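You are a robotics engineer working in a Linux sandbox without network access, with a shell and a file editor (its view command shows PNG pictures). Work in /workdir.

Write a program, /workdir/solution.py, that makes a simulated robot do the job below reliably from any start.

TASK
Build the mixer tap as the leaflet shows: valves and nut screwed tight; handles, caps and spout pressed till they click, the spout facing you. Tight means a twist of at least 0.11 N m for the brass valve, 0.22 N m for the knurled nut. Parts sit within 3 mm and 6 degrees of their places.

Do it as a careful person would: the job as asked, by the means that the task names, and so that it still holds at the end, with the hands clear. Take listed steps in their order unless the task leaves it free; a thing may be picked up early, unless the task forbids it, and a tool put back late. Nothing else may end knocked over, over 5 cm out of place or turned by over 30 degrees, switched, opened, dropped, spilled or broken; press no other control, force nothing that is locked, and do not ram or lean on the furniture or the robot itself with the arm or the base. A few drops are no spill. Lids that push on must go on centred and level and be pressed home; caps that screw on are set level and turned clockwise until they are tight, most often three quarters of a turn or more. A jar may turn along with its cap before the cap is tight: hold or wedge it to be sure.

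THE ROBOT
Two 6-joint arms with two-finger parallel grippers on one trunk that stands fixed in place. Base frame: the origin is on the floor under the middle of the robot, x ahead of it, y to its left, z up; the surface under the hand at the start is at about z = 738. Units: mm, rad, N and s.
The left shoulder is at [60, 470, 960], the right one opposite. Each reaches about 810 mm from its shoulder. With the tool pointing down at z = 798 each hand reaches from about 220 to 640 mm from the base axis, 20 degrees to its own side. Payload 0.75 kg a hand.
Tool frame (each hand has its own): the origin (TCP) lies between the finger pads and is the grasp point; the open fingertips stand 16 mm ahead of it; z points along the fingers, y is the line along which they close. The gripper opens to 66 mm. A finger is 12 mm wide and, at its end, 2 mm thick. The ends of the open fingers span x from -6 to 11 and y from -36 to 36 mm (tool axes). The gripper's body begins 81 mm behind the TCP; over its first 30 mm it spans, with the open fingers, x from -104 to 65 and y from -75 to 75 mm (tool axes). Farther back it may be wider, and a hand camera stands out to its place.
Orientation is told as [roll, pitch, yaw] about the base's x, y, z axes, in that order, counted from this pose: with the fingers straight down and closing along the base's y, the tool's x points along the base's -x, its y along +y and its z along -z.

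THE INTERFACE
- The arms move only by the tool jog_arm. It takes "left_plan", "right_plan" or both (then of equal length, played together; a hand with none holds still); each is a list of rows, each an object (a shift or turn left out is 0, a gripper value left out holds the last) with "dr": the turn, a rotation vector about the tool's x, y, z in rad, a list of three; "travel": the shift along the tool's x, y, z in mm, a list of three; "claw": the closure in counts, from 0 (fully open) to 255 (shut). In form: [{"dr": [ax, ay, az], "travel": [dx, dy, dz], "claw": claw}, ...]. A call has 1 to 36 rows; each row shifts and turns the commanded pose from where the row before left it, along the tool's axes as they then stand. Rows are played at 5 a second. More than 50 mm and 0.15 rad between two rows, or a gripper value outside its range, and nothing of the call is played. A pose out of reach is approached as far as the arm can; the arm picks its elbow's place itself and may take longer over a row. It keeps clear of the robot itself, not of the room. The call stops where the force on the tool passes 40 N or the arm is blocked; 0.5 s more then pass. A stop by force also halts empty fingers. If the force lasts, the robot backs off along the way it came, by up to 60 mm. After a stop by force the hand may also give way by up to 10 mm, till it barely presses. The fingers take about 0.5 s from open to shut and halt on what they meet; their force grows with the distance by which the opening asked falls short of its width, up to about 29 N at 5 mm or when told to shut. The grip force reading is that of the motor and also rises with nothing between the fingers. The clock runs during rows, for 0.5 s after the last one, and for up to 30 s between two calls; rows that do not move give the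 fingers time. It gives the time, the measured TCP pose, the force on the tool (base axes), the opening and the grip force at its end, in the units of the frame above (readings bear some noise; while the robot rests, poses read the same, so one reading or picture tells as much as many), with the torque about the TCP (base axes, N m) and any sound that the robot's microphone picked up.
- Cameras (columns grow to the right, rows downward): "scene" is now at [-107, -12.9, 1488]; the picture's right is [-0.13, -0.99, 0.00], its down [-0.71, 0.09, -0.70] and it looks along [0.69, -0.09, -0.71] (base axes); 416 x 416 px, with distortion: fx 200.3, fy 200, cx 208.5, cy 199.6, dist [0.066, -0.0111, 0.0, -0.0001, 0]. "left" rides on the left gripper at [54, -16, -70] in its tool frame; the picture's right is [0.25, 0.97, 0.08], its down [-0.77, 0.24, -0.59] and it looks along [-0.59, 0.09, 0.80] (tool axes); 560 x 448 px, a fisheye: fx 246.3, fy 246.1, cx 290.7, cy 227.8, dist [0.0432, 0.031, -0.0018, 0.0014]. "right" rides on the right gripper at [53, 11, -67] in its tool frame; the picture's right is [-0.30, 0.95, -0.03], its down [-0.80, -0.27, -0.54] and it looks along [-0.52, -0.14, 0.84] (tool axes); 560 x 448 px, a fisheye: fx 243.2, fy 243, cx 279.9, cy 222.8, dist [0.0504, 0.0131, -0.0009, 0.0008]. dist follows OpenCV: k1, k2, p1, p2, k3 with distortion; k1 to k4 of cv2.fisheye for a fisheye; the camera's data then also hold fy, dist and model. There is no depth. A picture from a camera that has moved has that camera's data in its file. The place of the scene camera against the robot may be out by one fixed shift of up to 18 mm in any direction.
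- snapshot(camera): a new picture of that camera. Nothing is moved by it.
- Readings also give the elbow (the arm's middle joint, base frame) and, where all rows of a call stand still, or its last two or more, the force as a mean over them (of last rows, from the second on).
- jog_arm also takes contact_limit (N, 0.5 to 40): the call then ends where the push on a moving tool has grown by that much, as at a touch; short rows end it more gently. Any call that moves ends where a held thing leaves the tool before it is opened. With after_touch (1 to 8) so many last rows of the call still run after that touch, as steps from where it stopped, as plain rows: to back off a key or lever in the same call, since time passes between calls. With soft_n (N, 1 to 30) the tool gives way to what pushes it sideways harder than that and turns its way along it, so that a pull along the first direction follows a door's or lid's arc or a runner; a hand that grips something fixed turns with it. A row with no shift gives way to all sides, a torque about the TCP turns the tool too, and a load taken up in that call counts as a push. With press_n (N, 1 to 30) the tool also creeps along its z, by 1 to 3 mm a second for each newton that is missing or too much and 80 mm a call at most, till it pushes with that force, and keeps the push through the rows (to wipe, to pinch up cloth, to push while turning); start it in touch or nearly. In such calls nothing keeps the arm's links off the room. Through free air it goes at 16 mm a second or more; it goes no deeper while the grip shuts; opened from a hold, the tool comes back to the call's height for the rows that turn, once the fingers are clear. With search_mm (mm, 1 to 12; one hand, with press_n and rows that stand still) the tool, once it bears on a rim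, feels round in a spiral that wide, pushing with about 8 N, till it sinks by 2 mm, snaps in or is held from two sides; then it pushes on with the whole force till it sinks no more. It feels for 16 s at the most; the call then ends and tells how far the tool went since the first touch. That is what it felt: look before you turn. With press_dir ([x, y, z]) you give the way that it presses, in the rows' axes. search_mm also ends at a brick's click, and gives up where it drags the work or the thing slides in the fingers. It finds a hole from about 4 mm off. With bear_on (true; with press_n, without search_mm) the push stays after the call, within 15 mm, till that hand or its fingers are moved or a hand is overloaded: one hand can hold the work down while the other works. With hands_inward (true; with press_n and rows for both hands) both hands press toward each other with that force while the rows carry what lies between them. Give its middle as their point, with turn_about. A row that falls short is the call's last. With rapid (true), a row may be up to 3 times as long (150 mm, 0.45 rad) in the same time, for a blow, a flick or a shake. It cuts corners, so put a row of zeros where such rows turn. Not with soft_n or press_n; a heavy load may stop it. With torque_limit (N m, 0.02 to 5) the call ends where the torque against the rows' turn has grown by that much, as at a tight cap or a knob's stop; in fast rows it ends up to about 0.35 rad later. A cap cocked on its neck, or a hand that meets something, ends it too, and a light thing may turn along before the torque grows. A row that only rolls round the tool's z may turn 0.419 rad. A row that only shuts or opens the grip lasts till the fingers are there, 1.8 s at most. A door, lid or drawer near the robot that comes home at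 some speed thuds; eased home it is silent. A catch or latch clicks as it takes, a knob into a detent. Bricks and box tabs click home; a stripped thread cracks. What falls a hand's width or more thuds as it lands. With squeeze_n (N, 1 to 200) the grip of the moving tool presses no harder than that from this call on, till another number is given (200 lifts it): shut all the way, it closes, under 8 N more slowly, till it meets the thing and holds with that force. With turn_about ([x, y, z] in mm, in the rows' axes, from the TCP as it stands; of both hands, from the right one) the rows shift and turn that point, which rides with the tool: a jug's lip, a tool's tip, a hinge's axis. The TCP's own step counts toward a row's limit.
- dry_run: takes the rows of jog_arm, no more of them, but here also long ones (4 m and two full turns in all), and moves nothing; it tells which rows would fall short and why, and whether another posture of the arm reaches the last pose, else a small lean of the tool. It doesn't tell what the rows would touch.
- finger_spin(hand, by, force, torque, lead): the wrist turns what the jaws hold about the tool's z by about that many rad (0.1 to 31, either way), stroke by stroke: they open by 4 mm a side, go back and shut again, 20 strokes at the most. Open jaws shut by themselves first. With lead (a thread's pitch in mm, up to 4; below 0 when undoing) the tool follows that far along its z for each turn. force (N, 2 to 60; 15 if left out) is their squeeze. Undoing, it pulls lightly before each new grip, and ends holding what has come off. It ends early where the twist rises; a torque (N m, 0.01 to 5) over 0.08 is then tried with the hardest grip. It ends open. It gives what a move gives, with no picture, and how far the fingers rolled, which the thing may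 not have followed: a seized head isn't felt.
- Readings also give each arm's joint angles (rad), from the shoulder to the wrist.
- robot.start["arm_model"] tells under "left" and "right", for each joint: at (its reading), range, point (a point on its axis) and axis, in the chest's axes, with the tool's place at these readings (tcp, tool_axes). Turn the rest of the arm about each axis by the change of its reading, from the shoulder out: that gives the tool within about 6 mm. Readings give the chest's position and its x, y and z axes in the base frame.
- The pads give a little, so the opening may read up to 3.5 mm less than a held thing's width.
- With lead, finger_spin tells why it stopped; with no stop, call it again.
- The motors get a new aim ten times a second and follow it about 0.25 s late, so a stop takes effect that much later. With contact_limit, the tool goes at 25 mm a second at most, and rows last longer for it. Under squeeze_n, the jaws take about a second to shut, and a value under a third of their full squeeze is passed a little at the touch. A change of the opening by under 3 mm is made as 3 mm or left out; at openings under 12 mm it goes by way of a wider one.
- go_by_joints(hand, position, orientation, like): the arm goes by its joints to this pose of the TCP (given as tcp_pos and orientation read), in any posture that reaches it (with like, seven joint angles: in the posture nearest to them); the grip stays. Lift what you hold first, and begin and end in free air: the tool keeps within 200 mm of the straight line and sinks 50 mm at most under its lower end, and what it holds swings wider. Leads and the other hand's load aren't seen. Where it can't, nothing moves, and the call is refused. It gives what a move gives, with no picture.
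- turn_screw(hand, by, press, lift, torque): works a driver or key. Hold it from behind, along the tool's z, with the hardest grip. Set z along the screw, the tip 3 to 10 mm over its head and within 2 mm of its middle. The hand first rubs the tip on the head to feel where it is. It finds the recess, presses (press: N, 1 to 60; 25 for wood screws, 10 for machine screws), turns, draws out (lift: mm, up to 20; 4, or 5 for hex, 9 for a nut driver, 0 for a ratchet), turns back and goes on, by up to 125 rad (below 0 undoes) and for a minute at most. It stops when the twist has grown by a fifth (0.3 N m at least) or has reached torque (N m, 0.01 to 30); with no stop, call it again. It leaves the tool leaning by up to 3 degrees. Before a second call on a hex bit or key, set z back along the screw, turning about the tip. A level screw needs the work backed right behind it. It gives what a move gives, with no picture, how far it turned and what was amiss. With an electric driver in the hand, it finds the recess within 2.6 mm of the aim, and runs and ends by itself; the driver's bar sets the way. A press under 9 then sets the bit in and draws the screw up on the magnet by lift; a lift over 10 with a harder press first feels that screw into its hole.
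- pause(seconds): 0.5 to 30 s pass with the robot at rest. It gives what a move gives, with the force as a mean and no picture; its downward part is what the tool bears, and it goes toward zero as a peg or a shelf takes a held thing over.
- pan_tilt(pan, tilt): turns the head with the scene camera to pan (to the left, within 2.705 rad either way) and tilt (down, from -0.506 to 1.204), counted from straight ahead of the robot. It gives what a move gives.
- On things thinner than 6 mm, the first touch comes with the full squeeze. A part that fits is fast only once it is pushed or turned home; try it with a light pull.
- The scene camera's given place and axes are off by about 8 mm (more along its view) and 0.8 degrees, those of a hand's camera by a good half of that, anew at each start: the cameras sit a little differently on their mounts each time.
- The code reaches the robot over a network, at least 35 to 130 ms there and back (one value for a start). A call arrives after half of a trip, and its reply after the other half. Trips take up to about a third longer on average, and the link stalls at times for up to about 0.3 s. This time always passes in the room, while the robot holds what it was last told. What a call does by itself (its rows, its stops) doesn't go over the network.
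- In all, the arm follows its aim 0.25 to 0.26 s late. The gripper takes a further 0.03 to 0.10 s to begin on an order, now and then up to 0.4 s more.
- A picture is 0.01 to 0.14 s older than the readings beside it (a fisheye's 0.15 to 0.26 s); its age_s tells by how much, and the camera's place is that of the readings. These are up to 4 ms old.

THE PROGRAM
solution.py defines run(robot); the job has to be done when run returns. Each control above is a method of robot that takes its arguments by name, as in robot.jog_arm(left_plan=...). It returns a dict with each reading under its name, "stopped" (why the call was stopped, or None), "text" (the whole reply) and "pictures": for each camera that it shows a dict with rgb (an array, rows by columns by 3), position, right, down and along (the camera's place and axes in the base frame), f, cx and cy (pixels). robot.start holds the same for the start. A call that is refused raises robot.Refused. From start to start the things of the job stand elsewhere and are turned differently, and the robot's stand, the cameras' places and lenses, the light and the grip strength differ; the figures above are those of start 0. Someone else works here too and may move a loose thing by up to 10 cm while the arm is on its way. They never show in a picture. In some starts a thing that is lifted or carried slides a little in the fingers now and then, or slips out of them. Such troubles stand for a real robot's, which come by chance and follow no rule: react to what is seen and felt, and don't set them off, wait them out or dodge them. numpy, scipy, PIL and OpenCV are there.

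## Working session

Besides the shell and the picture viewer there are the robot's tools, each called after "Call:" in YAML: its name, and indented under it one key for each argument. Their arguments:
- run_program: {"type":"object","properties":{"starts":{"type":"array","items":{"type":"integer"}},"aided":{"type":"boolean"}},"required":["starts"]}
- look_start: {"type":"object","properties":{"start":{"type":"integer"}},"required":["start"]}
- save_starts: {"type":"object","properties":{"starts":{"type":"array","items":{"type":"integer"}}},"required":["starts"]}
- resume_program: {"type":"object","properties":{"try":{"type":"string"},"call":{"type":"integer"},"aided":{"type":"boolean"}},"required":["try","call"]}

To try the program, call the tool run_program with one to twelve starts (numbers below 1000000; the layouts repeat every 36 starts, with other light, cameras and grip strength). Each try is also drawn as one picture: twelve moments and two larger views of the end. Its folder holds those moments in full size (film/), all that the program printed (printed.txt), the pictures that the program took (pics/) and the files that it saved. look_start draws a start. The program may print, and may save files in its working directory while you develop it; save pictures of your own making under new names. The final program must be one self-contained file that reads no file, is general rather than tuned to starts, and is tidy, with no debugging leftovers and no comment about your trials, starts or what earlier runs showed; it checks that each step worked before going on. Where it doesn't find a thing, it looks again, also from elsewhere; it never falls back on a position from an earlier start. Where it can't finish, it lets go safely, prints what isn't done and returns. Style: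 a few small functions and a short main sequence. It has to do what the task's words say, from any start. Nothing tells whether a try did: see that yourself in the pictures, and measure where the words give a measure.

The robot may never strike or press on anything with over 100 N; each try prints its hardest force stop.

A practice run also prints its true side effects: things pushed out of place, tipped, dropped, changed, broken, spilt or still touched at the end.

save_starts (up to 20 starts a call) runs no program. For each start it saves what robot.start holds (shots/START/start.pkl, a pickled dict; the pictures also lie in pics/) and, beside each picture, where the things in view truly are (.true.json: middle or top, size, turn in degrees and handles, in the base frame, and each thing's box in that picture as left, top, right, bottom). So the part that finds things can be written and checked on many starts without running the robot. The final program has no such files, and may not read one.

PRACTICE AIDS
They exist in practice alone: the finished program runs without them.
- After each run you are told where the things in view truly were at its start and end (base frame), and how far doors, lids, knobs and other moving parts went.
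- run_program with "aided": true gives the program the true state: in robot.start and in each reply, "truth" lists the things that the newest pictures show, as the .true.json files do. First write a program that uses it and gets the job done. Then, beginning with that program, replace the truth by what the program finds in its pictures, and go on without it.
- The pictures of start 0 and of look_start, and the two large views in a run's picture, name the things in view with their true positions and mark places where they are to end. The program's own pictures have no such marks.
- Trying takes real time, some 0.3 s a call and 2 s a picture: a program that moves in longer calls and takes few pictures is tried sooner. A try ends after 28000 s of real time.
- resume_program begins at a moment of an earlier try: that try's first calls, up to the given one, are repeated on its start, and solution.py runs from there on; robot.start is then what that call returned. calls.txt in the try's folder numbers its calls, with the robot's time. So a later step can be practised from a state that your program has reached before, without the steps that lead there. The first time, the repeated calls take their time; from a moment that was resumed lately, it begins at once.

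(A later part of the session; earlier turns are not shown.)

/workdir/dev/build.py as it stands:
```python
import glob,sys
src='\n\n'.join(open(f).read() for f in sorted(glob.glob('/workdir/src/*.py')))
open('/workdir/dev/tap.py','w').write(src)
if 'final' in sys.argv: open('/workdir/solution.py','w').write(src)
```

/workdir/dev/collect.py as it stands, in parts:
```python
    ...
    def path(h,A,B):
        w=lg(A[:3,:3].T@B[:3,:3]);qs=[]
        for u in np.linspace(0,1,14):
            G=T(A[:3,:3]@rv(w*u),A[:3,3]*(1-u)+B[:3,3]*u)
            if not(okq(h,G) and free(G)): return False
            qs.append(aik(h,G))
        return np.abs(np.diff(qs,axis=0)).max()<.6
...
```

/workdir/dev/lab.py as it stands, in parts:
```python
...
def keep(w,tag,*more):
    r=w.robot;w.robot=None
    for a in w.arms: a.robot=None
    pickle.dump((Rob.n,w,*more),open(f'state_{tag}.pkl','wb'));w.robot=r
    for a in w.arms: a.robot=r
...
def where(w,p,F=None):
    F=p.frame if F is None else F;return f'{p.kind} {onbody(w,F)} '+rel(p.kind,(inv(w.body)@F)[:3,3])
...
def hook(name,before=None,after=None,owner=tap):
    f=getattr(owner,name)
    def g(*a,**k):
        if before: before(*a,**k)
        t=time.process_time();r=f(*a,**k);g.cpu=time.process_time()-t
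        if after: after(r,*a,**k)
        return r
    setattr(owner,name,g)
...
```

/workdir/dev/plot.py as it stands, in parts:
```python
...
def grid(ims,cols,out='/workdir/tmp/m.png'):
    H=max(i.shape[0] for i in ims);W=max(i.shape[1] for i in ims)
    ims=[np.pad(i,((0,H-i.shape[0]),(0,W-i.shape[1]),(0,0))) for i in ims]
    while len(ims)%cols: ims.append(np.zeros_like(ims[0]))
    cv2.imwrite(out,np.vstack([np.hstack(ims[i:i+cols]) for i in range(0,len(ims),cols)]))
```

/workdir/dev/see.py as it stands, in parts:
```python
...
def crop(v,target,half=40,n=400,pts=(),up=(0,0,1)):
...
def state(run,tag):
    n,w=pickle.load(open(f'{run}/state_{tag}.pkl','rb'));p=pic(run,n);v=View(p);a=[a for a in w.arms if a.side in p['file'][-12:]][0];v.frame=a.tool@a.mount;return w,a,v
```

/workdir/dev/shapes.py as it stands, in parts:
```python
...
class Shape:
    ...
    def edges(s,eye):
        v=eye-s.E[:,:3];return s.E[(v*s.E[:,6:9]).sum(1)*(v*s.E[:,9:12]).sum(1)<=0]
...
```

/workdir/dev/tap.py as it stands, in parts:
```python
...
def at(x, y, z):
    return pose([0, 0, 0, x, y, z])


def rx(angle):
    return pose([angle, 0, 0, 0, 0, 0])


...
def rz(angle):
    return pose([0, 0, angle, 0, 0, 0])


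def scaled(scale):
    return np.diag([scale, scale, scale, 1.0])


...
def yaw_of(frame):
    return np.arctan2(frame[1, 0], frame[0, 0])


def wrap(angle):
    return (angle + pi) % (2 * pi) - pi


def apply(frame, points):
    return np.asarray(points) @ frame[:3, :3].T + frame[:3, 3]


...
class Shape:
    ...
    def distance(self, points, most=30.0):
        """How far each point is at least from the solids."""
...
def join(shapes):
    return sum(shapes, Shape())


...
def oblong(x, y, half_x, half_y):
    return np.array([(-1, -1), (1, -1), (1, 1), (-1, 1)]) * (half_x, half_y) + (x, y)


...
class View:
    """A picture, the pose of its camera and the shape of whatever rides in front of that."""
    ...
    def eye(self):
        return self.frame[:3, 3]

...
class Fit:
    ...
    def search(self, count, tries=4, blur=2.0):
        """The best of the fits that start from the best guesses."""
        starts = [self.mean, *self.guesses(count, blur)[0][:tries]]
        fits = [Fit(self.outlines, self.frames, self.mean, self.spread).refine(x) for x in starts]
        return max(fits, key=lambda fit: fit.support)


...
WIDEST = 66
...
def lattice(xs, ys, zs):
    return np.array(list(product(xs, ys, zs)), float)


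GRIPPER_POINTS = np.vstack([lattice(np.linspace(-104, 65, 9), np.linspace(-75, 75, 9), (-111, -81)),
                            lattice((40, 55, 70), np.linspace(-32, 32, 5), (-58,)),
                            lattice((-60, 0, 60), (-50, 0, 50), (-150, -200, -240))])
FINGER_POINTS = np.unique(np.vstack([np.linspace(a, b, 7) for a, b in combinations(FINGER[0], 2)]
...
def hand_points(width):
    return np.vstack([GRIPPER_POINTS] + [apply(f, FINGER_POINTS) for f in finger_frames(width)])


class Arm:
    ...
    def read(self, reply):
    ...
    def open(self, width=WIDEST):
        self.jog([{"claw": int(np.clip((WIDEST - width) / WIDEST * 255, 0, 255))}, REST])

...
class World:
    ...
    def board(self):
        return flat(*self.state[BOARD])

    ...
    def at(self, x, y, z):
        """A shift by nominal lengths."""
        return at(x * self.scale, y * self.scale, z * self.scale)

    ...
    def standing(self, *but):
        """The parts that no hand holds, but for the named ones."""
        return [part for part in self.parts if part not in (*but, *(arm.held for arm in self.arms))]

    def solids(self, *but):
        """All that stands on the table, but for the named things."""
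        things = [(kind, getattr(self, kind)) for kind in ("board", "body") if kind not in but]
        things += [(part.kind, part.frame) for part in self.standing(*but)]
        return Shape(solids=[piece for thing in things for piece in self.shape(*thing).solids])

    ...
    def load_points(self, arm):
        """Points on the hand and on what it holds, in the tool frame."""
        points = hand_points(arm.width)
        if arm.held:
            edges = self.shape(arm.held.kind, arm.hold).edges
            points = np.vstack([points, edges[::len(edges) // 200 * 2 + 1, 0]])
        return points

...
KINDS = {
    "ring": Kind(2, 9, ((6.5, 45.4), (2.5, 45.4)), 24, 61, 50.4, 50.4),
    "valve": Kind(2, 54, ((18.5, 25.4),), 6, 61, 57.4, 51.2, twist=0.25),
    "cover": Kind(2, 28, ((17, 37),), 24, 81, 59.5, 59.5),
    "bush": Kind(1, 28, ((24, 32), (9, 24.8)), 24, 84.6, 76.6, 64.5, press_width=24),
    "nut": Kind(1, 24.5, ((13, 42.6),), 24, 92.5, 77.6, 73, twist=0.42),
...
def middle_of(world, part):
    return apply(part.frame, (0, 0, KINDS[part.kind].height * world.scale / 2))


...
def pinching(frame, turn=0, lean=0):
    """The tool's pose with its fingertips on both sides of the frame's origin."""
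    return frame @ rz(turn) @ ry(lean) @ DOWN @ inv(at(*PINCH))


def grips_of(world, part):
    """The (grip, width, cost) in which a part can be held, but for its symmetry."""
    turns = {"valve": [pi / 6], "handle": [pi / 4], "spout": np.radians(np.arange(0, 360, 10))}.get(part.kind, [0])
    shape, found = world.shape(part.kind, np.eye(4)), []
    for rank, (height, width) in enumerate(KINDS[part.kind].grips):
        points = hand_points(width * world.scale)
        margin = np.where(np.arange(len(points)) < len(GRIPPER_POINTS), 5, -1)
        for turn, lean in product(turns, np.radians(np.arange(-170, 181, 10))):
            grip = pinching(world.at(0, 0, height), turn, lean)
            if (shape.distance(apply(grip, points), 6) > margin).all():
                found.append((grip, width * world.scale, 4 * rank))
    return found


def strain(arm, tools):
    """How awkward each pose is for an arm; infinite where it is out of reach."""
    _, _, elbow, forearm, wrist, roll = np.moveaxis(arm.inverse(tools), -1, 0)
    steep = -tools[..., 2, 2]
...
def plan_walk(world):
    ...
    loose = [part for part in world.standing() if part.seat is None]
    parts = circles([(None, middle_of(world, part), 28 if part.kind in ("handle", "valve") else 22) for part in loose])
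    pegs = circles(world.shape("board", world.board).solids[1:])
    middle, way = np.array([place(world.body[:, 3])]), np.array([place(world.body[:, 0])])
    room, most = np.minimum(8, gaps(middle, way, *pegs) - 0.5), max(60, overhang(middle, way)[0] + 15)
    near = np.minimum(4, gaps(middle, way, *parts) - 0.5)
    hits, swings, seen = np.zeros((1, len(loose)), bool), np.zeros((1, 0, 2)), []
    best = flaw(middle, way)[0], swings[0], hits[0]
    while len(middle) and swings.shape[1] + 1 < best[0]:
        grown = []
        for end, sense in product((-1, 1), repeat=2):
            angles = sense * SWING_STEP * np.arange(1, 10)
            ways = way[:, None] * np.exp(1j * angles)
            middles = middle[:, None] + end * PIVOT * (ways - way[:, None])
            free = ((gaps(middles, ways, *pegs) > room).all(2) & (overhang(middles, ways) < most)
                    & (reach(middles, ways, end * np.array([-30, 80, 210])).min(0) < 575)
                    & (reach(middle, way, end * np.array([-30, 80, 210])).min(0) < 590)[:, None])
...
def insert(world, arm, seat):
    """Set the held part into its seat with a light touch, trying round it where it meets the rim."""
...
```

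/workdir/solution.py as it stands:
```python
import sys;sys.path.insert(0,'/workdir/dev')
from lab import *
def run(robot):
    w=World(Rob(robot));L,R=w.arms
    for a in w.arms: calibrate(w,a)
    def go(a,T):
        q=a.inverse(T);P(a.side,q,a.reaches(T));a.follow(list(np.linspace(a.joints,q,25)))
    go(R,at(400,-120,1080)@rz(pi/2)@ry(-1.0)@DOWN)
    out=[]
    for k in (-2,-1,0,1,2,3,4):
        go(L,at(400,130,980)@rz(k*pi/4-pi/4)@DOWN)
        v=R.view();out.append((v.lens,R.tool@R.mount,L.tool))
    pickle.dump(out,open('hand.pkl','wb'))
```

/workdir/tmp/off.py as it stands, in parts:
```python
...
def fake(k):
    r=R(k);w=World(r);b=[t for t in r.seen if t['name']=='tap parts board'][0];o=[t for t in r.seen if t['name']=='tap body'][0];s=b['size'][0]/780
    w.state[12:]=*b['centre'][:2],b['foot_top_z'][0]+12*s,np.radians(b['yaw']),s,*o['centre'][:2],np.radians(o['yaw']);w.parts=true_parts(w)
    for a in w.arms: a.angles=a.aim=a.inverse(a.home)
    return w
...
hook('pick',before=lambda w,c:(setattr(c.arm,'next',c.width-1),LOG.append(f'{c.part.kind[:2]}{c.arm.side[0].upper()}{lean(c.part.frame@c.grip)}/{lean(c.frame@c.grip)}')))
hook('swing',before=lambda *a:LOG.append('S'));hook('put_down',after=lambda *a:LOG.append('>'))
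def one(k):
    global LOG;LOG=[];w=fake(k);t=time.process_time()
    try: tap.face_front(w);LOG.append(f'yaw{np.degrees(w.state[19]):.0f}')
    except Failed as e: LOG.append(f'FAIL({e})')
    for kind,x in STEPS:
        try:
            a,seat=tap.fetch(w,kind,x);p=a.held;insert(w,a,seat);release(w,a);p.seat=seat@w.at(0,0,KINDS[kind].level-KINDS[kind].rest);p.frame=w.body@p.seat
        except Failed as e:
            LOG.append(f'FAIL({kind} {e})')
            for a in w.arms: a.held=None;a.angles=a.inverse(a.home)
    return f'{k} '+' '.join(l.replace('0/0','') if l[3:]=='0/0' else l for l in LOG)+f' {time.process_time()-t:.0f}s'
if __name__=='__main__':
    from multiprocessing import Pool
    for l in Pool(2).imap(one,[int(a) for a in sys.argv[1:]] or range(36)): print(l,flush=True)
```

```bash
cd /workdir && cat runs/020_start25/out.txt && cat > tmp/h.py <<'E'
import sys;sys.path.insert(0,'dev')
from see import *
D=pickle.load(open('runs/020_start25/hand.pkl','rb'));ims=[]
def box(xs,ys,zs):
    c=lattice(xs,ys,zs);return np.vstack([np.linspace(a,b,14) for a,b in combinations(c,2) if (a!=b).sum()==1])
for lens,F,T in D[1:]:
    v=View(lens);v.frame=F;lens['rgb']=(255*(lens['rgb']/255.)**.5).astype('u1')
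    ims.append(crop(v,apply(T,(0,0,-90)),140,480,[apply(T,box((-104,65),(-75,75),(-111,-81))),apply(T,hand_points(66)[len(GRIPPER_POINTS)::9])]))
grid(ims,3)
E
python tmp/h.py
```

```text
[16] right [ 0.5  0.1  1.7  1.   1.  -1.5] True
[17] left [-0.8  0.4  1.2 -0.   1.5  1.6] True
[19] left [-0.8  0.4  1.2 -0.   1.5  0.8] True
[21] left [-0.8  0.4  1.2  0.   1.5 -0. ] True
[23] left [-0.8  0.4  1.2  0.   1.5 -0.8] True
[25] left [-0.8  0.4  1.2  0.   1.5 -1.6] True
[27] left [-0.8  0.4  1.2  0.   1.5 -2.4] True
[29] left [-0.8  0.4  1.2  0.   1.5 -3.1] False
```

View /workdir/tmp/m.png

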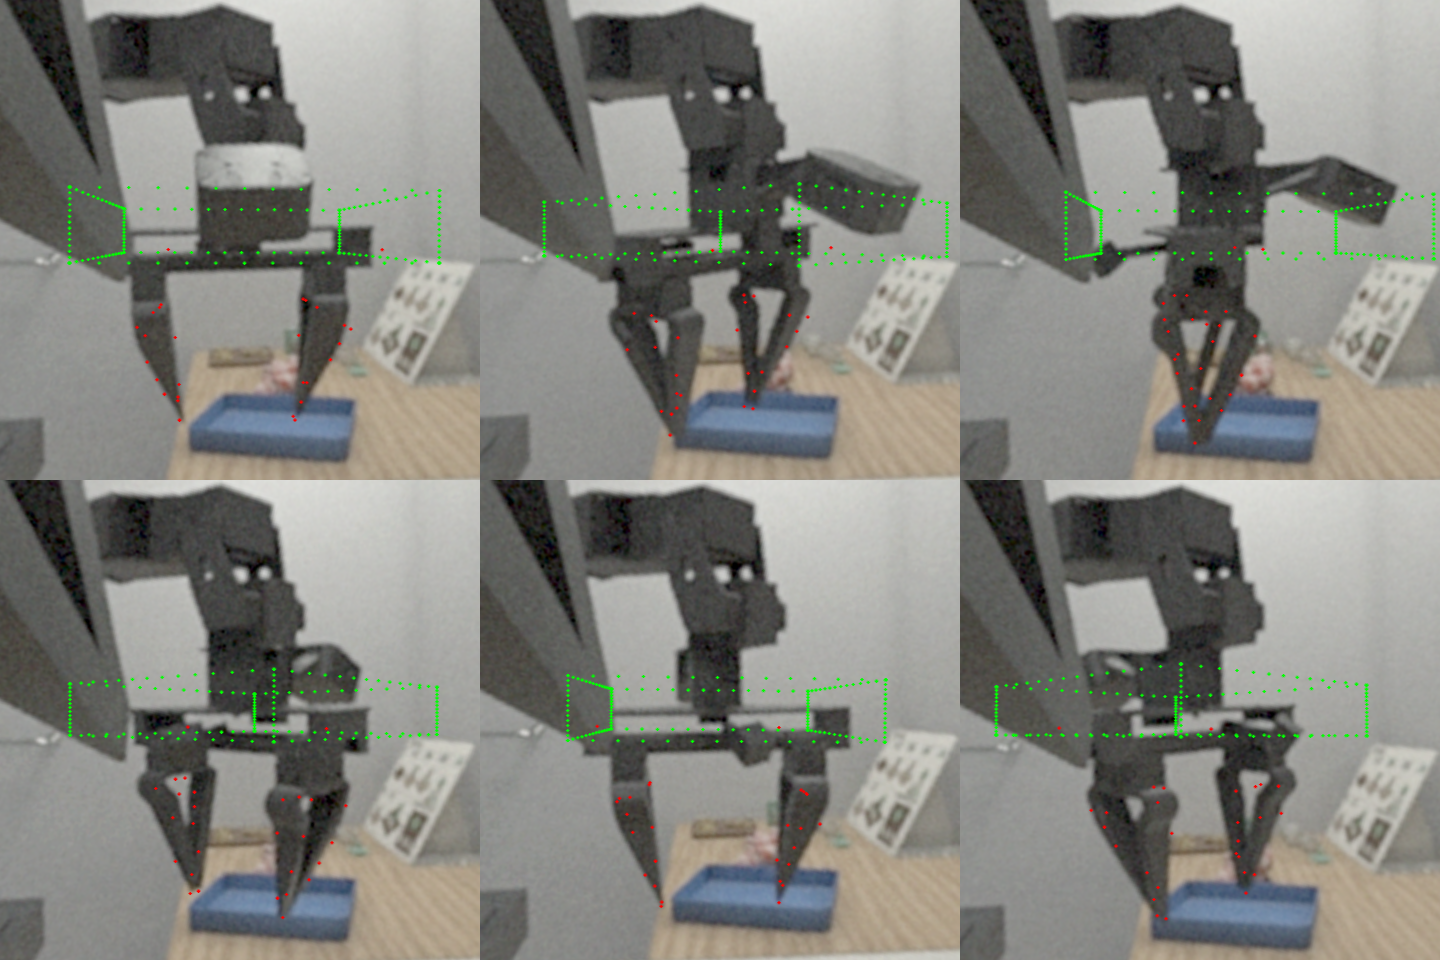

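```bash
cd /workdir && export OMP_NUM_THREADS=1 OPENBLAS_NUM_THREADS=1 && cat > dev/ed.py <<'E'
def sub(f,a,b,n=1):
    p=f if '/' in f else __import__('glob').glob(f'/workdir/src/{f}*.py')[0];s=open(p).read()
    assert s.count(a)==n,(f,a[:70],s.count(a));open(p,'w').write(s.replace(a,b))
def func(f,name,new):
    """replace a whole function / method"""
    import re
    p=__import__('glob').glob(f'/workdir/src/{f}*.py')[0];s=open(p).read()
    m=re.search(r'^( *)def '+name+r'\(.*?\n(?=\n*(?:^ {0,%d}\S|\Z))'%(len(new)-len(new.lstrip(' '))),s,re.S|re.M);assert m,name
    open(p,'w').write(s[:m.start()]+new.rstrip('\n')+'\n'+s[m.end():])
E
cat > tmp/e.py <<'E'
import sys;sys.path.insert(0,'dev')
from ed import *
sub('d','''GRIPPER_POINTS = np.vstack([lattice(np.linspace(-104, 65, 9), np.linspace(-75, 75, 9), (-111, -81)),
                            lattice((40, 55, 70), np.linspace(-32, 32, 5), (-58,)),
                            lattice((-60, 0, 60), (-50, 0, 50), (-150, -200, -240))])''',
'''GRIPPER_POINTS = np.vstack([lattice(np.linspace(-27, 25, 5), np.linspace(-76, 76, 11), (-97, -73)),
                            lattice(np.linspace(-104, -44, 5), (-24, -8, 8, 24), (-135, -115, -95)),
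                            lattice((38, 53, 68), np.linspace(-30, 30, 5), (-82, -58)),
                            lattice((-38, 0, 38), (-38, 0, 38), (-130, -165, -200, -235))])''')
func('g','grips_of','''def grips_of(world, part):
    """The (grip, width, cost) in which a part can be held, but for its symmetry."""
    kind, shape, found = KINDS[part.kind], world.shape(part.kind, np.eye(4)), []
    turns = {"valve": [pi / 6], "handle": [pi / 4], "spout": np.radians(np.arange(0, 360, 10))}.get(part.kind, [0])
    places = [(world.at(0, 0, height) @ rz(turn), width, 4 * rank)
              for rank, (height, width) in enumerate(kind.grips) for turn in turns]
    if abs(part.frame[2, 2]) < 0.5 and kind.height < WIDEST:
        places += [(world.at(0, 0, kind.height / 2) @ rx(tilt), kind.height, 4) for tilt in (-pi / 2, pi / 2)]
    for place, width, cost in places:
        points = hand_points(width * world.scale)
        margin = np.where(np.arange(len(points)) < len(GRIPPER_POINTS), 5, -1)
        for lean in np.radians(np.arange(-170, 181, 10) if place[2, 2] > 0.5 else np.arange(0, 60, 10)):
            grip = pinching(place, 0, lean)
            if (shape.distance(apply(grip, points), 6) > margin).all():
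                found.append((grip, width * world.scale, cost))
    return found
''')
sub('h','''    while len(middle) and swings.shape[1] + 1 < best[0]:''','''    while len(middle) and max(3, swings.shape[1] + 1) < best[0]:''')
sub('tmp/off.py',"hook('swing',before=lambda *a:LOG.append('S'));","""sw=tap.swing;RNG=np.random.default_rng(0)
def swing2(w,e,a): LOG.append('S');sw(w,e,a-np.copysign(.05,a)+RNG.normal()*.015)
tap.swing=swing2;""")
sub('tmp/off.py',"LOG.append(f'FAIL({kind} {e})')","""LOG.append(f'FAIL({kind} {str(e)[-14:]}'+''.join(f' @{(inv(w.body)@p.frame)[:2,3].round()} d{min(norm((p.frame[:3,3]-a.shoulder)[:2]) for a in w.arms):.0f}' for p in w.parts if p.kind==kind and p.seat is None)+')')""")
E
python tmp/e.py && python dev/build.py && timeout 570 python tmp/off.py | sed -E 's/ (ri|ca)[LR][0-9\/]*//g'
```

```text
0 vaR > S yaw-84 vaR40/50 vaL40/40 > vaL30/30 > vaR30/30 > vaR30/60 coR coR30/30 buL30/30 nuL30/30 haR10/10 haL30/30 > haR30/30 spR3/0 36s
1 S S S S S S S yaw-87 vaL40/50 vaR20/20 > vaR40/50 coL20/20 coR buL40/40 nuL40/40 haL20/20 haR20/20 spR7/10 23s
2 vaR > vaL10/10 > S S S S S yaw-90 vaL50/40 vaR40/50 coL10/10 coR23/10 buL20/20 nuL20/20 haL10/10 haR10/10 spR3/0 18s
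3 vaR10/10 > coR10/10 > S S S S S yaw-92 vaL50/40 vaR > vaR50/40 coL20/20 coR buL30/30 nuL30/30 haL20/20 haR40/40 spR3/0 43s
4 S S yaw-86 vaL > vaL50/40 vaR > vaR50/40 coL20/20 coR20/20 buL40/40 nuL40/40 haR20/20 haL20/20 > haL30/30 > haL30/30 > haL30/30 > FAIL(handle ht to its seat @[-145.  122.] d651) spR3/0 44s
5 vaL > S S yaw-88 vaL50/40 vaR > vaR40/50 coL20/20 coR20/20 buL20/20 nuL20/20 haL FAIL(handle  where it lies @[-29. 224.] d715) spR3/0 27s
6 S S S S yaw-89 vaL40/50 vaR > vaR40/50 coL10/10 coR10/10 buL20/20 nuR haL haL23/30 spR3/0 17s
7 S S yaw-91 vaL20/20 > vaR50/40 vaR20/20 > vaL40/50 coL10/10 coL40/40 buL20/20 nuL20/20 haL10/10 haR spR23/20 22s
8 S S yaw-89 vaR40/50 vaR41/20 > vaR40/50 coR20/20 coL40/40 FAIL(cover ay for the arm @[-341.   35.] d422) buL30/30 nuL30/30 haR haR10/10 spR3/0 15s
9 vaR13/10 > coL10/10 > S S S S S S yaw-94 vaR50/40 vaR40/50 coL coL20/20 buL10/10 nuL11/10 haL haR10/10 FAIL(handle ay for the arm @[301. 228.] d543) spR3/0 23s
10 vaR20/20 > coR > S S S S yaw-91 vaL40/50 vaR40/50 coR coR buL30/30 nuL30/30 haL10/10 haR spR3/0 15s
11 S S S S > S S yaw-84 vaL40/50 vaL20/20 > vaR40/50 coR coR30/30 buL40/40 nuL40/40 haR10/10 haL20/20 > haR30/30 spR3/0 27s
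12 S S yaw-93 vaR40/50 vaR40/50 coR10/10 coR30/30 buL20/20 nuL20/20 haL haR30/30 spR3/0 8s
13 yaw-88 vaL40/50 vaL > vaR50/40 coL coR20/20 buL nuL20/20 haL haL spL41/40 25s
14 S S FAIL(the body is out of reach) vaR40/50 vaL10/10 > vaL50/40 coL coL30/30 buL10/10 nuL10/10 haL10/10 haR > haL30/30 spR3/0 > spL20/20 35s
15 yaw-94 vaL40/50 FAIL(valve  where it lies @[372.  89.] d523) coL coL30/30 buL nuL10/10 haL haL spL51/50 10s
16 coR > S S yaw-93 vaR30/60 vaR20/20 > vaR40/50 coR10/10 coR buL40/40 nuL30/30 haL20/20 haR20/20 spR7/10 25s
17 haL > vaL > S S S S S FAIL(the body is out of reach) vaL50/40 vaR20/20 FAIL(valve ay for the arm @[ 213. -178.] d519) coL10/20 coR40/40 buL10/10 nuL10/10 haL haL30/30 spR3/0 > spL20/20 40s
18 yaw-97 vaR > vaR50/40 FAIL(valve ve is in sight) coR30/30 coR10/10 buL10/10 > buR nuL10/10 > nuR haR haR30/30 spR7/10 25s
19 vaL10/10 > S yaw-86 vaL50/40 vaR40/50 coL10/10 coL40/40 buL20/20 nuR10/10 haL10/10 haR10/10 spR7/10 27s
20 S S yaw-94 vaL > vaL50/40 vaR > vaR40/50 coL10/10 coR20/20 buL20/20 nuL2/20 haR10/10 haL40/40 spR3/0 41s
21 coR10/10 > S S S S FAIL(the body is out of reach) vaL40/50 vaR40/20 > vaR40/50 coL20/20 coR30/30 buL10/10 nuL10/10 haL10/10 haR10/10 FAIL(handle ay for the arm @[ 322. -143.] d620) spR62/60 14s
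22 haR > S S S S yaw-91 vaR40/50 vaR > vaR50/40 coR coL10/10 > coR buL40/40 nuR10/10 haR haL20/20 > haR30/30 spR7/10 29s
23 yaw-86 vaL > vaR50/40 vaR > vaL50/40 coR20/20 coR buL20/20 nuL6/20 haL haR spR13/10 33s
24 nuR > vaR > vaR10/10 > S S yaw-85 vaR40/50 vaR30/60 coL coR buL20/20 nuR haL10/10 haR10/10 spR13/10 20s
25 S yaw-93 vaL40/50 vaR30/60 coL coR buL10/10 nuL20/20 haL haR spR13/10 6s
26 S yaw-88 vaL30/60 vaL30/60 coL10/10 coR20/20 buL20/20 nuL20/20 haL10/10 haR10/10 spR13/10 7s
27 coR > S S yaw-89 FAIL(valve  where it lies @[ 68. 204.] d641 @[-90. 181.] d666) vaR20/20 > vaR40/50 coL coR buL20/20 nuL20/20 haL7/0 haR spR3/0 17s
28 S S S yaw-87 vaL40/50 vaR50/40 coR coR20/20 buL50/49 > buR51/30 nuL40/40 haR haL20/20 > haR20/20 spR3/0 19s
29 S yaw-95 vaL > vaL50/40 vaR50/10 FAIL(valve ay for the arm @[303.   2.] d335) coR20/20 coL40/40 buL10/10 nuL10/10 haL haR20/20 spR13/10 20s
30 vaR > S yaw-129 vaR40/50 vaR10/10 > vaR40/50 coL20/20 > coR30/30 coL10/10 > coR10/10 buL10/10 > buR20/20 nuR20/20 haR40/40 haL10/10 > haR10/10 > spR29/30 36s
31 vaL > S S S S yaw-91 vaL50/40 vaR40/40 > vaR40/50 coR10/10 coL40/40 buL30/30 nuL30/30 haL10/10 haR spR3/0 25s
32 vaL20/20 > S S S S FAIL(the body is out of reach) vaR40/50 vaL50/40 coR10/10 coL20/20 buL20/20 nuL20/20 haL30/30 haR40/40 FAIL(handle ay for the arm @[-274. -189.] d362) spR18/20 FAIL(spout ay for the arm @[-188. -309.] d501) 27s
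33 coL10/10 > S S FAIL(the body is out of reach) vaL10/10 > vaL50/40 vaR20/20 > vaL40/50 coL coL20/20 buL10/10 nuL10/10 haL haR20/20 FAIL(handle ay for the arm @[ 271. -276.] d626) spR13/10 > spL20/20 37s
34 S S S yaw-87 vaL50/40 vaR40/50 coR10/10 coR40/40 buL30/30 nuL30/30 haL20/20 haR spR3/0 8s
35 S S S S S yaw-92 vaL40/50 vaR10/10 > vaR40/50 coR10/10 coL30/30 buL10/10 nuL10/10 haL haR spR7/10 15s
```

```bash
cd /workdir && export OMP_NUM_THREADS=1 OPENBLAS_NUM_THREADS=1 && cat >> dev/see.py <<'E'
def top(w,title='',k=.5):
    im=np.full((300,560,3),255,'u1');c=w.board[:2,3];Q=lambda p:(int(280-(p[1]-c[1])*k),int(160-(p[0]-c[0])*k))
    poly=lambda F,pts,col:cv2.polylines(im,[np.array([Q(p) for p in apply(F@scaled(w.scale),[(*a,0) for a in pts])])],True,col,1)
    for a in w.arms:
        for r in (555,600): cv2.circle(im,Q(a.shoulder),int(r*k),(220,220,255),1)
    poly(w.board,oblong(0,0,390,150),(100,160,200));poly(w.body,oblong(0,0,130,55),(0,0,0));poly(w.body,oblong(-80,-42,25,9),(0,0,255));poly(w.board,oblong(0,187,350,2),(180,180,180))
    for _,m,r in w.shape('board',w.board).solids[1:]: cv2.circle(im,Q(m),int(r*k),(100,160,200),1)
    for p in w.standing():
        if p.seat is None:
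            for e in w.shape(p.kind,p.frame).edges[::3,0]: im[np.clip(Q(e)[1],0,299),np.clip(Q(e)[0],0,559)]=(0,120,0)
            cv2.putText(im,p.kind[:2],Q(p.frame[:3,3]+[25,15,0]),0,.35,(200,0,0),1)
    for a in w.arms:
        for e in apply(a.tool,w.load_points(a)): cv2.circle(im,Q(e),0,(200,0,200),1)
    cv2.rectangle(im,(0,0),(559,299),(0,0,0));cv2.putText(im,title,(3,13),0,.42,(0,0,0),1);return im
E
cat > tmp/e.py <<'E'
import sys;sys.path.insert(0,'dev')
from ed import *
sub('tmp/off.py',"except Failed as e: LOG.append(f'FAIL({e})')","except Failed as e: LOG.append(f'FAIL({e})');dump(w,k,'body',e)")
sub('tmp/off.py',"            for a in w.arms: a.held=None;","            dump(w,k,kind,e)\n            for a in w.arms: a.held=None;")
sub('tmp/off.py',"def one(k):","def dump(w,k,kind,e):\n    os.chdir('/workdir/tmp/fail');keep(w,f'{k}_{kind}',str(e),traceback.format_exc())\ndef one(k):")
sub('tmp/off.py',"    from multiprocessing","    os.system('rm -rf /workdir/tmp/fail;mkdir /workdir/tmp/fail')\n    from multiprocessing")
open('tmp/off.py','a').write('''    import see,glob
    F=sorted(glob.glob('/workdir/tmp/fail/*'));F and see.grid([see.top(pickle.load(open(f,'rb'))[1],f[24:-4]+' '+pickle.load(open(f,'rb'))[2]) for f in F[:15]],3)
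''')
sub('tmp/off.py',"LOG.append(f'yaw{np.degrees(w.state[19]):.0f}')","LOG.append(f'yaw{np.degrees(w.state[19]):.0f}');abs(wrap(w.state[19]+pi/2))>.25 and dump(w,k,'yaw','')")
E
python tmp/e.py && timeout 570 python tmp/off.py 4 5 8 9 14 15 17 21 27 29 30 32 33 >/dev/null
```

```text
(no output)
```

View /workdir/tmp/m.png

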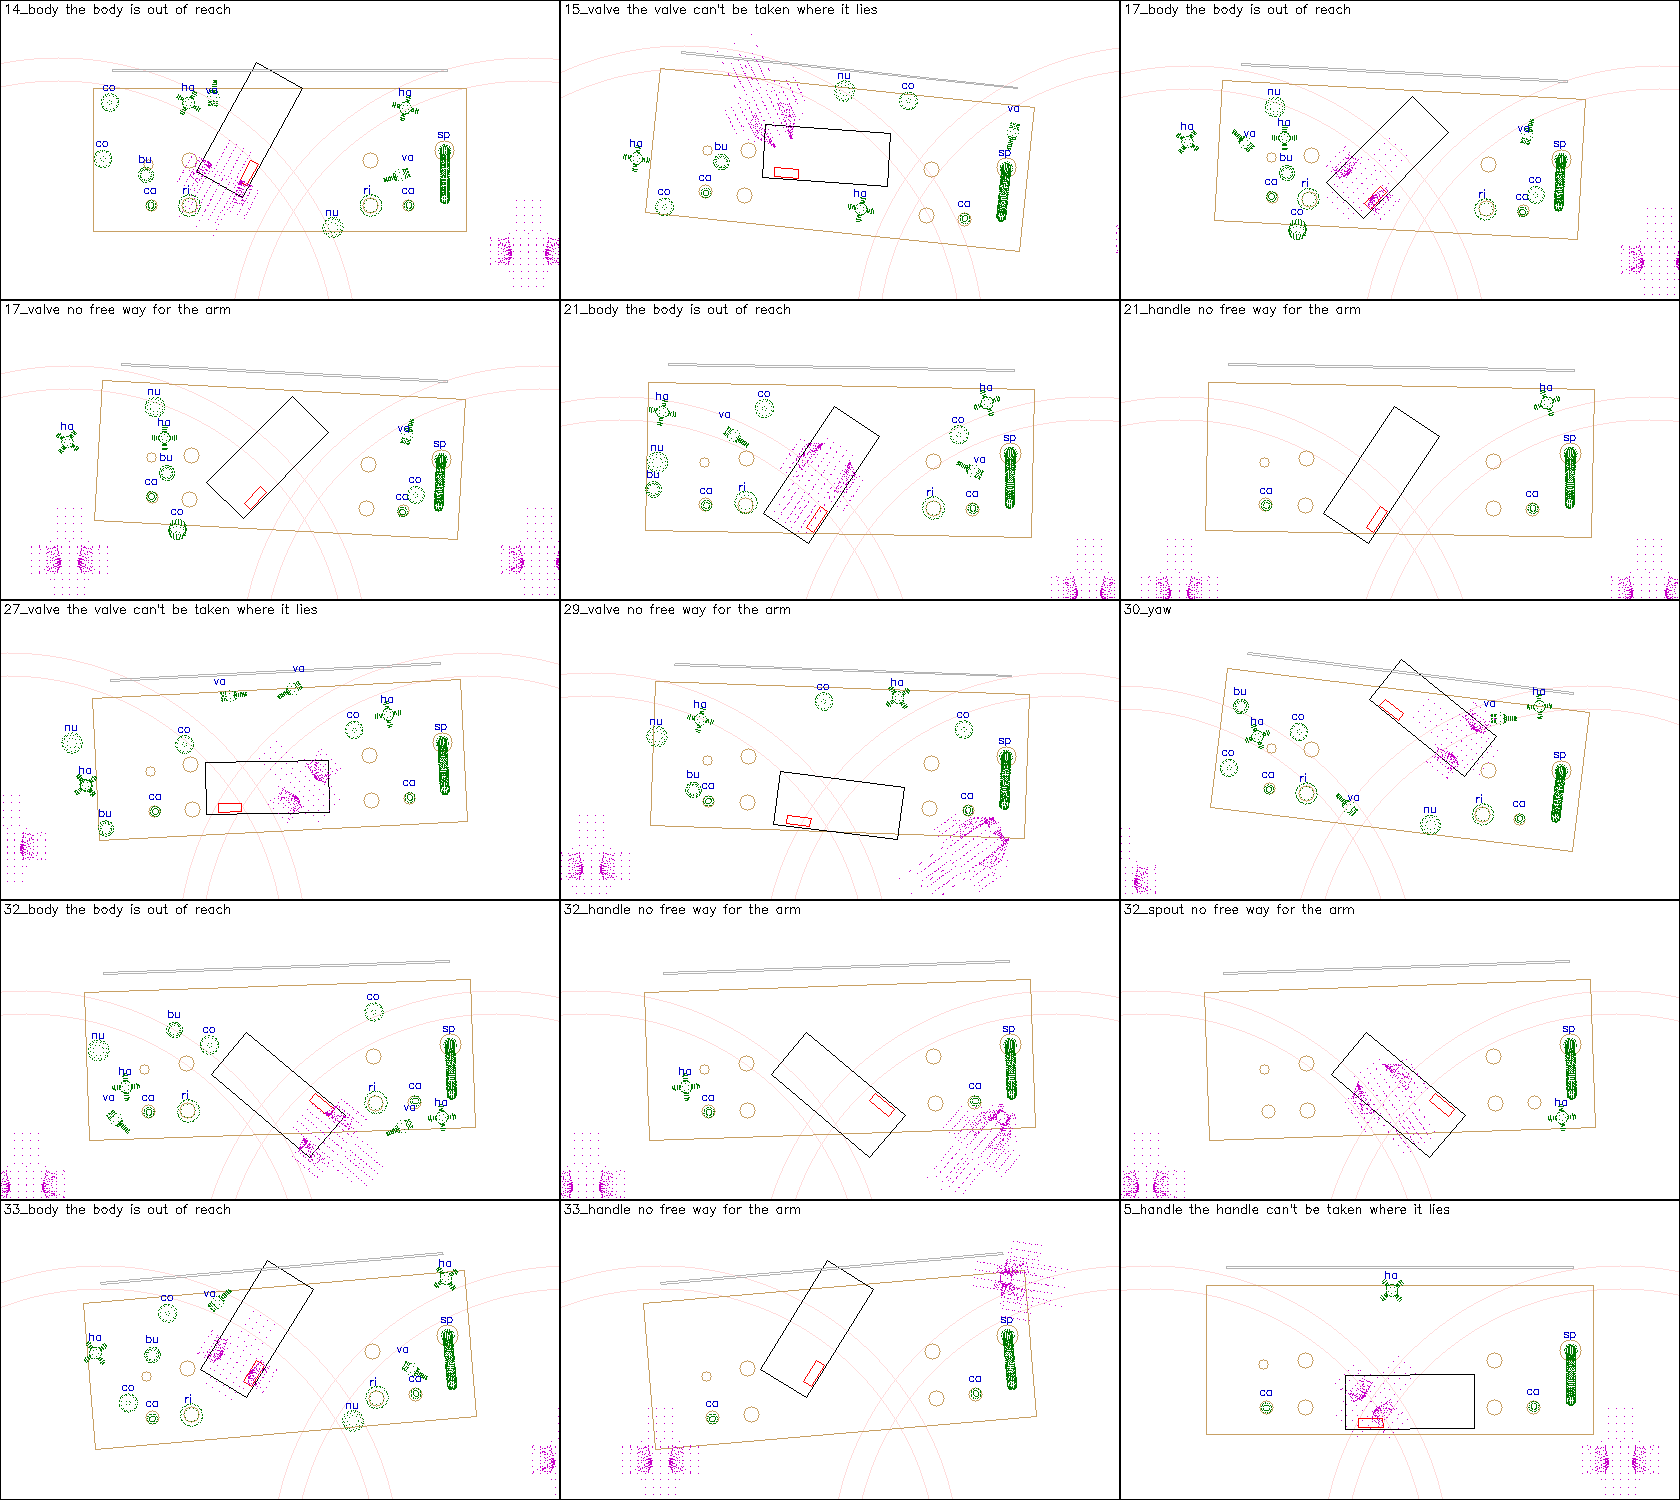

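```bash
cd /workdir && export OMP_NUM_THREADS=1 OPENBLAS_NUM_THREADS=1 && cat > tmp/q.py <<'E'
import sys;sys.path[:0]=['dev','tmp']
from off import *
for k in range(36):
    w=fake(k);l=[t for t in w.robot.seen if t['name']=='tap leaflet'][0];L=inv(w.board)@at(*l['centre'])@rz(np.radians(l['yaw']))
    D=lambda p:min(norm((p-a.shoulder)[:2]) for a in w.arms)
    far=max(w.parts,key=lambda p:D(middle_of(w,p)))
    print(k,w.board[:2,3],'leaf',L[:3,3].round(),round(np.degrees(yaw_of(L))),l['size'] if k<3 else '',l['tilt'],'far',far.kind,round(D(middle_of(w,far))),'boss',[round(D(apply(w.body,(x,0,0)))) for x in(-77,77)],round(np.degrees(w.state[19])))
E
python tmp/q.py
```

```text
Traceback (most recent call last):
  File "/workdir/tmp/q.py", line 4, in <module>
    w=fake(k);l=[t for t in w.robot.seen if t['name']=='tap leaflet'][0];L=inv(w.board)@at(*l['centre'])@rz(np.radians(l['yaw']))
                ~~~~~~~~~~~~~~~~~~~~~~~~~~~~~~~~~~~~~~~~~~~~~~~~~~~~~^^^
IndexError: list index out of range
```

```bash
cd /workdir && export OMP_NUM_THREADS=1 OPENBLAS_NUM_THREADS=1 && sed -i "s/l=\[t for t in w.robot.seen if t\['name'\]=='tap leaflet'\]\[0\]/l=([t for t in w.robot.seen if t['name']=='tap leaflet']+w.robot.seen)[0]/" tmp/q.py && python tmp/q.py
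```

```text
0 [ 485. -106.] leaf [ 13. -12.  42.] -10 [249.0, 105.0, 81.0] 0 far valve 702 boss [609, 479] -107
1 [ 477. -124.] leaf [  6. -84.  41.] -143 [252.0, 107.0, 82.0] 0 far valve 665 boss [471, 491] 128
2 [488. -67.] leaf [-16.   6.  39.] -55 [241.0, 102.0, 79.0] 0 far valve 592 boss [679, 526] -140
3 [402. -87.] leaf [103.  56.  39.] -93  1 far cover 638 boss [529, 422] 170
4 [ 450. -119.] leaf [ 25. 331. 121.] -6  0 far cover 653 boss [584, 495] -84
5 [471. -29.] leaf [-1.  8. 42.] 6  0 far handle 715 boss [589, 562] -84
6 [448. -85.] leaf [ -6. -51.  40.] -164  0 far cover 614 boss [479, 560] 107
7 [454. -36.] leaf [ 4.  9. 41.] 0  0 far cover 651 boss [593, 534] -92
8 [ 462. -109.] leaf [-17.   1.  40.] 4  0 far cover 631 boss [605, 506] -87
9 [470. -33.] leaf [-3. 29. 40.] -164  0 far cover 562 boss [594, 593] 110
10 [ 444. -100.] leaf [76. -7. 40.] -85  0 far valve 649 boss [549, 416] -172
11 [504. -91.] leaf [ 55. -31.  40.] 76  0 far cover 693 boss [478, 583] -9
12 [475. -48.] leaf [ -4. -70.  40.] -27  0 far cover 691 boss [587, 476] -121
13 [380. 164.] leaf [-100.  339.  122.] -7  0 far nut 583 boss [400, 512] -88
14 [454.  27.] leaf [18. 44. 41.] 96  0 far valve 613 boss [592, 686] 6
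15 [430. 159.] leaf [-28.   6.  41.] 2  0 far cover 662 boss [437, 519] -94
16 [ 420. -147.] leaf [-10. 317. 121.] -5  0 far valve 645 boss [539, 431] 180
17 [471.  49.] leaf [ 1. 59. 40.] 156  0 far handle 546 boss [623, 618] 63
18 [ 440. -171.] leaf [20. -5. 41.] -7  0 far cover 588 boss [524, 418] -97
19 [467. -71.] leaf [ 14. -18.  42.] -14  0 far cover 646 boss [618, 480] -109
20 [433. -57.] leaf [ 6.  7. 41.] 4  0 far handle 613 boss [588, 511] -83
21 [532.  28.] leaf [-27. -24.  42.] 87  0 far cover 644 boss [553, 672] -4
22 [ 406. -114.] leaf [-48. 299. 121.] 3  0 far bush 593 boss [592, 473] -175
23 [404. -47.] leaf [-10.  -1.  41.] 0  0 far cover 616 boss [546, 498] -86
24 [455. -67.] leaf [-90. -13.  40.] -76  0 far valve 593 boss [634, 555] -170
25 [426. -27.] leaf [ 44. 335. 120.] -14  0 far nut 627 boss [515, 516] -83
26 [432. -42.] leaf [ 2. 14. 40.] -5  0 far cover 651 boss [592, 512] -98
27 [444. -76.] leaf [-9. 13. 41.] -19  0 far valve 685 boss [622, 499] -106
28 [ 400. -139.] leaf [106. 325. 122.] -4  0 far cover 646 boss [392, 545] 30
29 [484. -27.] leaf [  3. -83.  40.] -9  0 far cover 713 boss [551, 491] -101
30 [511. -95.] leaf [-17.  34.  40.] -72  0 far cover 624 boss [692, 556] -169
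31 [ 481. -106.] leaf [  3. -12.  39.] -102  0 far cover 695 boss [593, 506] 166
32 [520. -38.] leaf [25. 58. 42.] -175  0 far cover 612 boss [624, 683] 97
33 [471. 111.] leaf [40. 39. 42.] 90  0 far handle 626 boss [550, 657] 5
34 [ 466. -125.] leaf [ 28. 341. 121.] 11  0 far cover 679 boss [405, 523] 4
35 [421. -24.] leaf [ 31. -52.  39.] -89  1 far cover 691 boss [565, 484] 176
```

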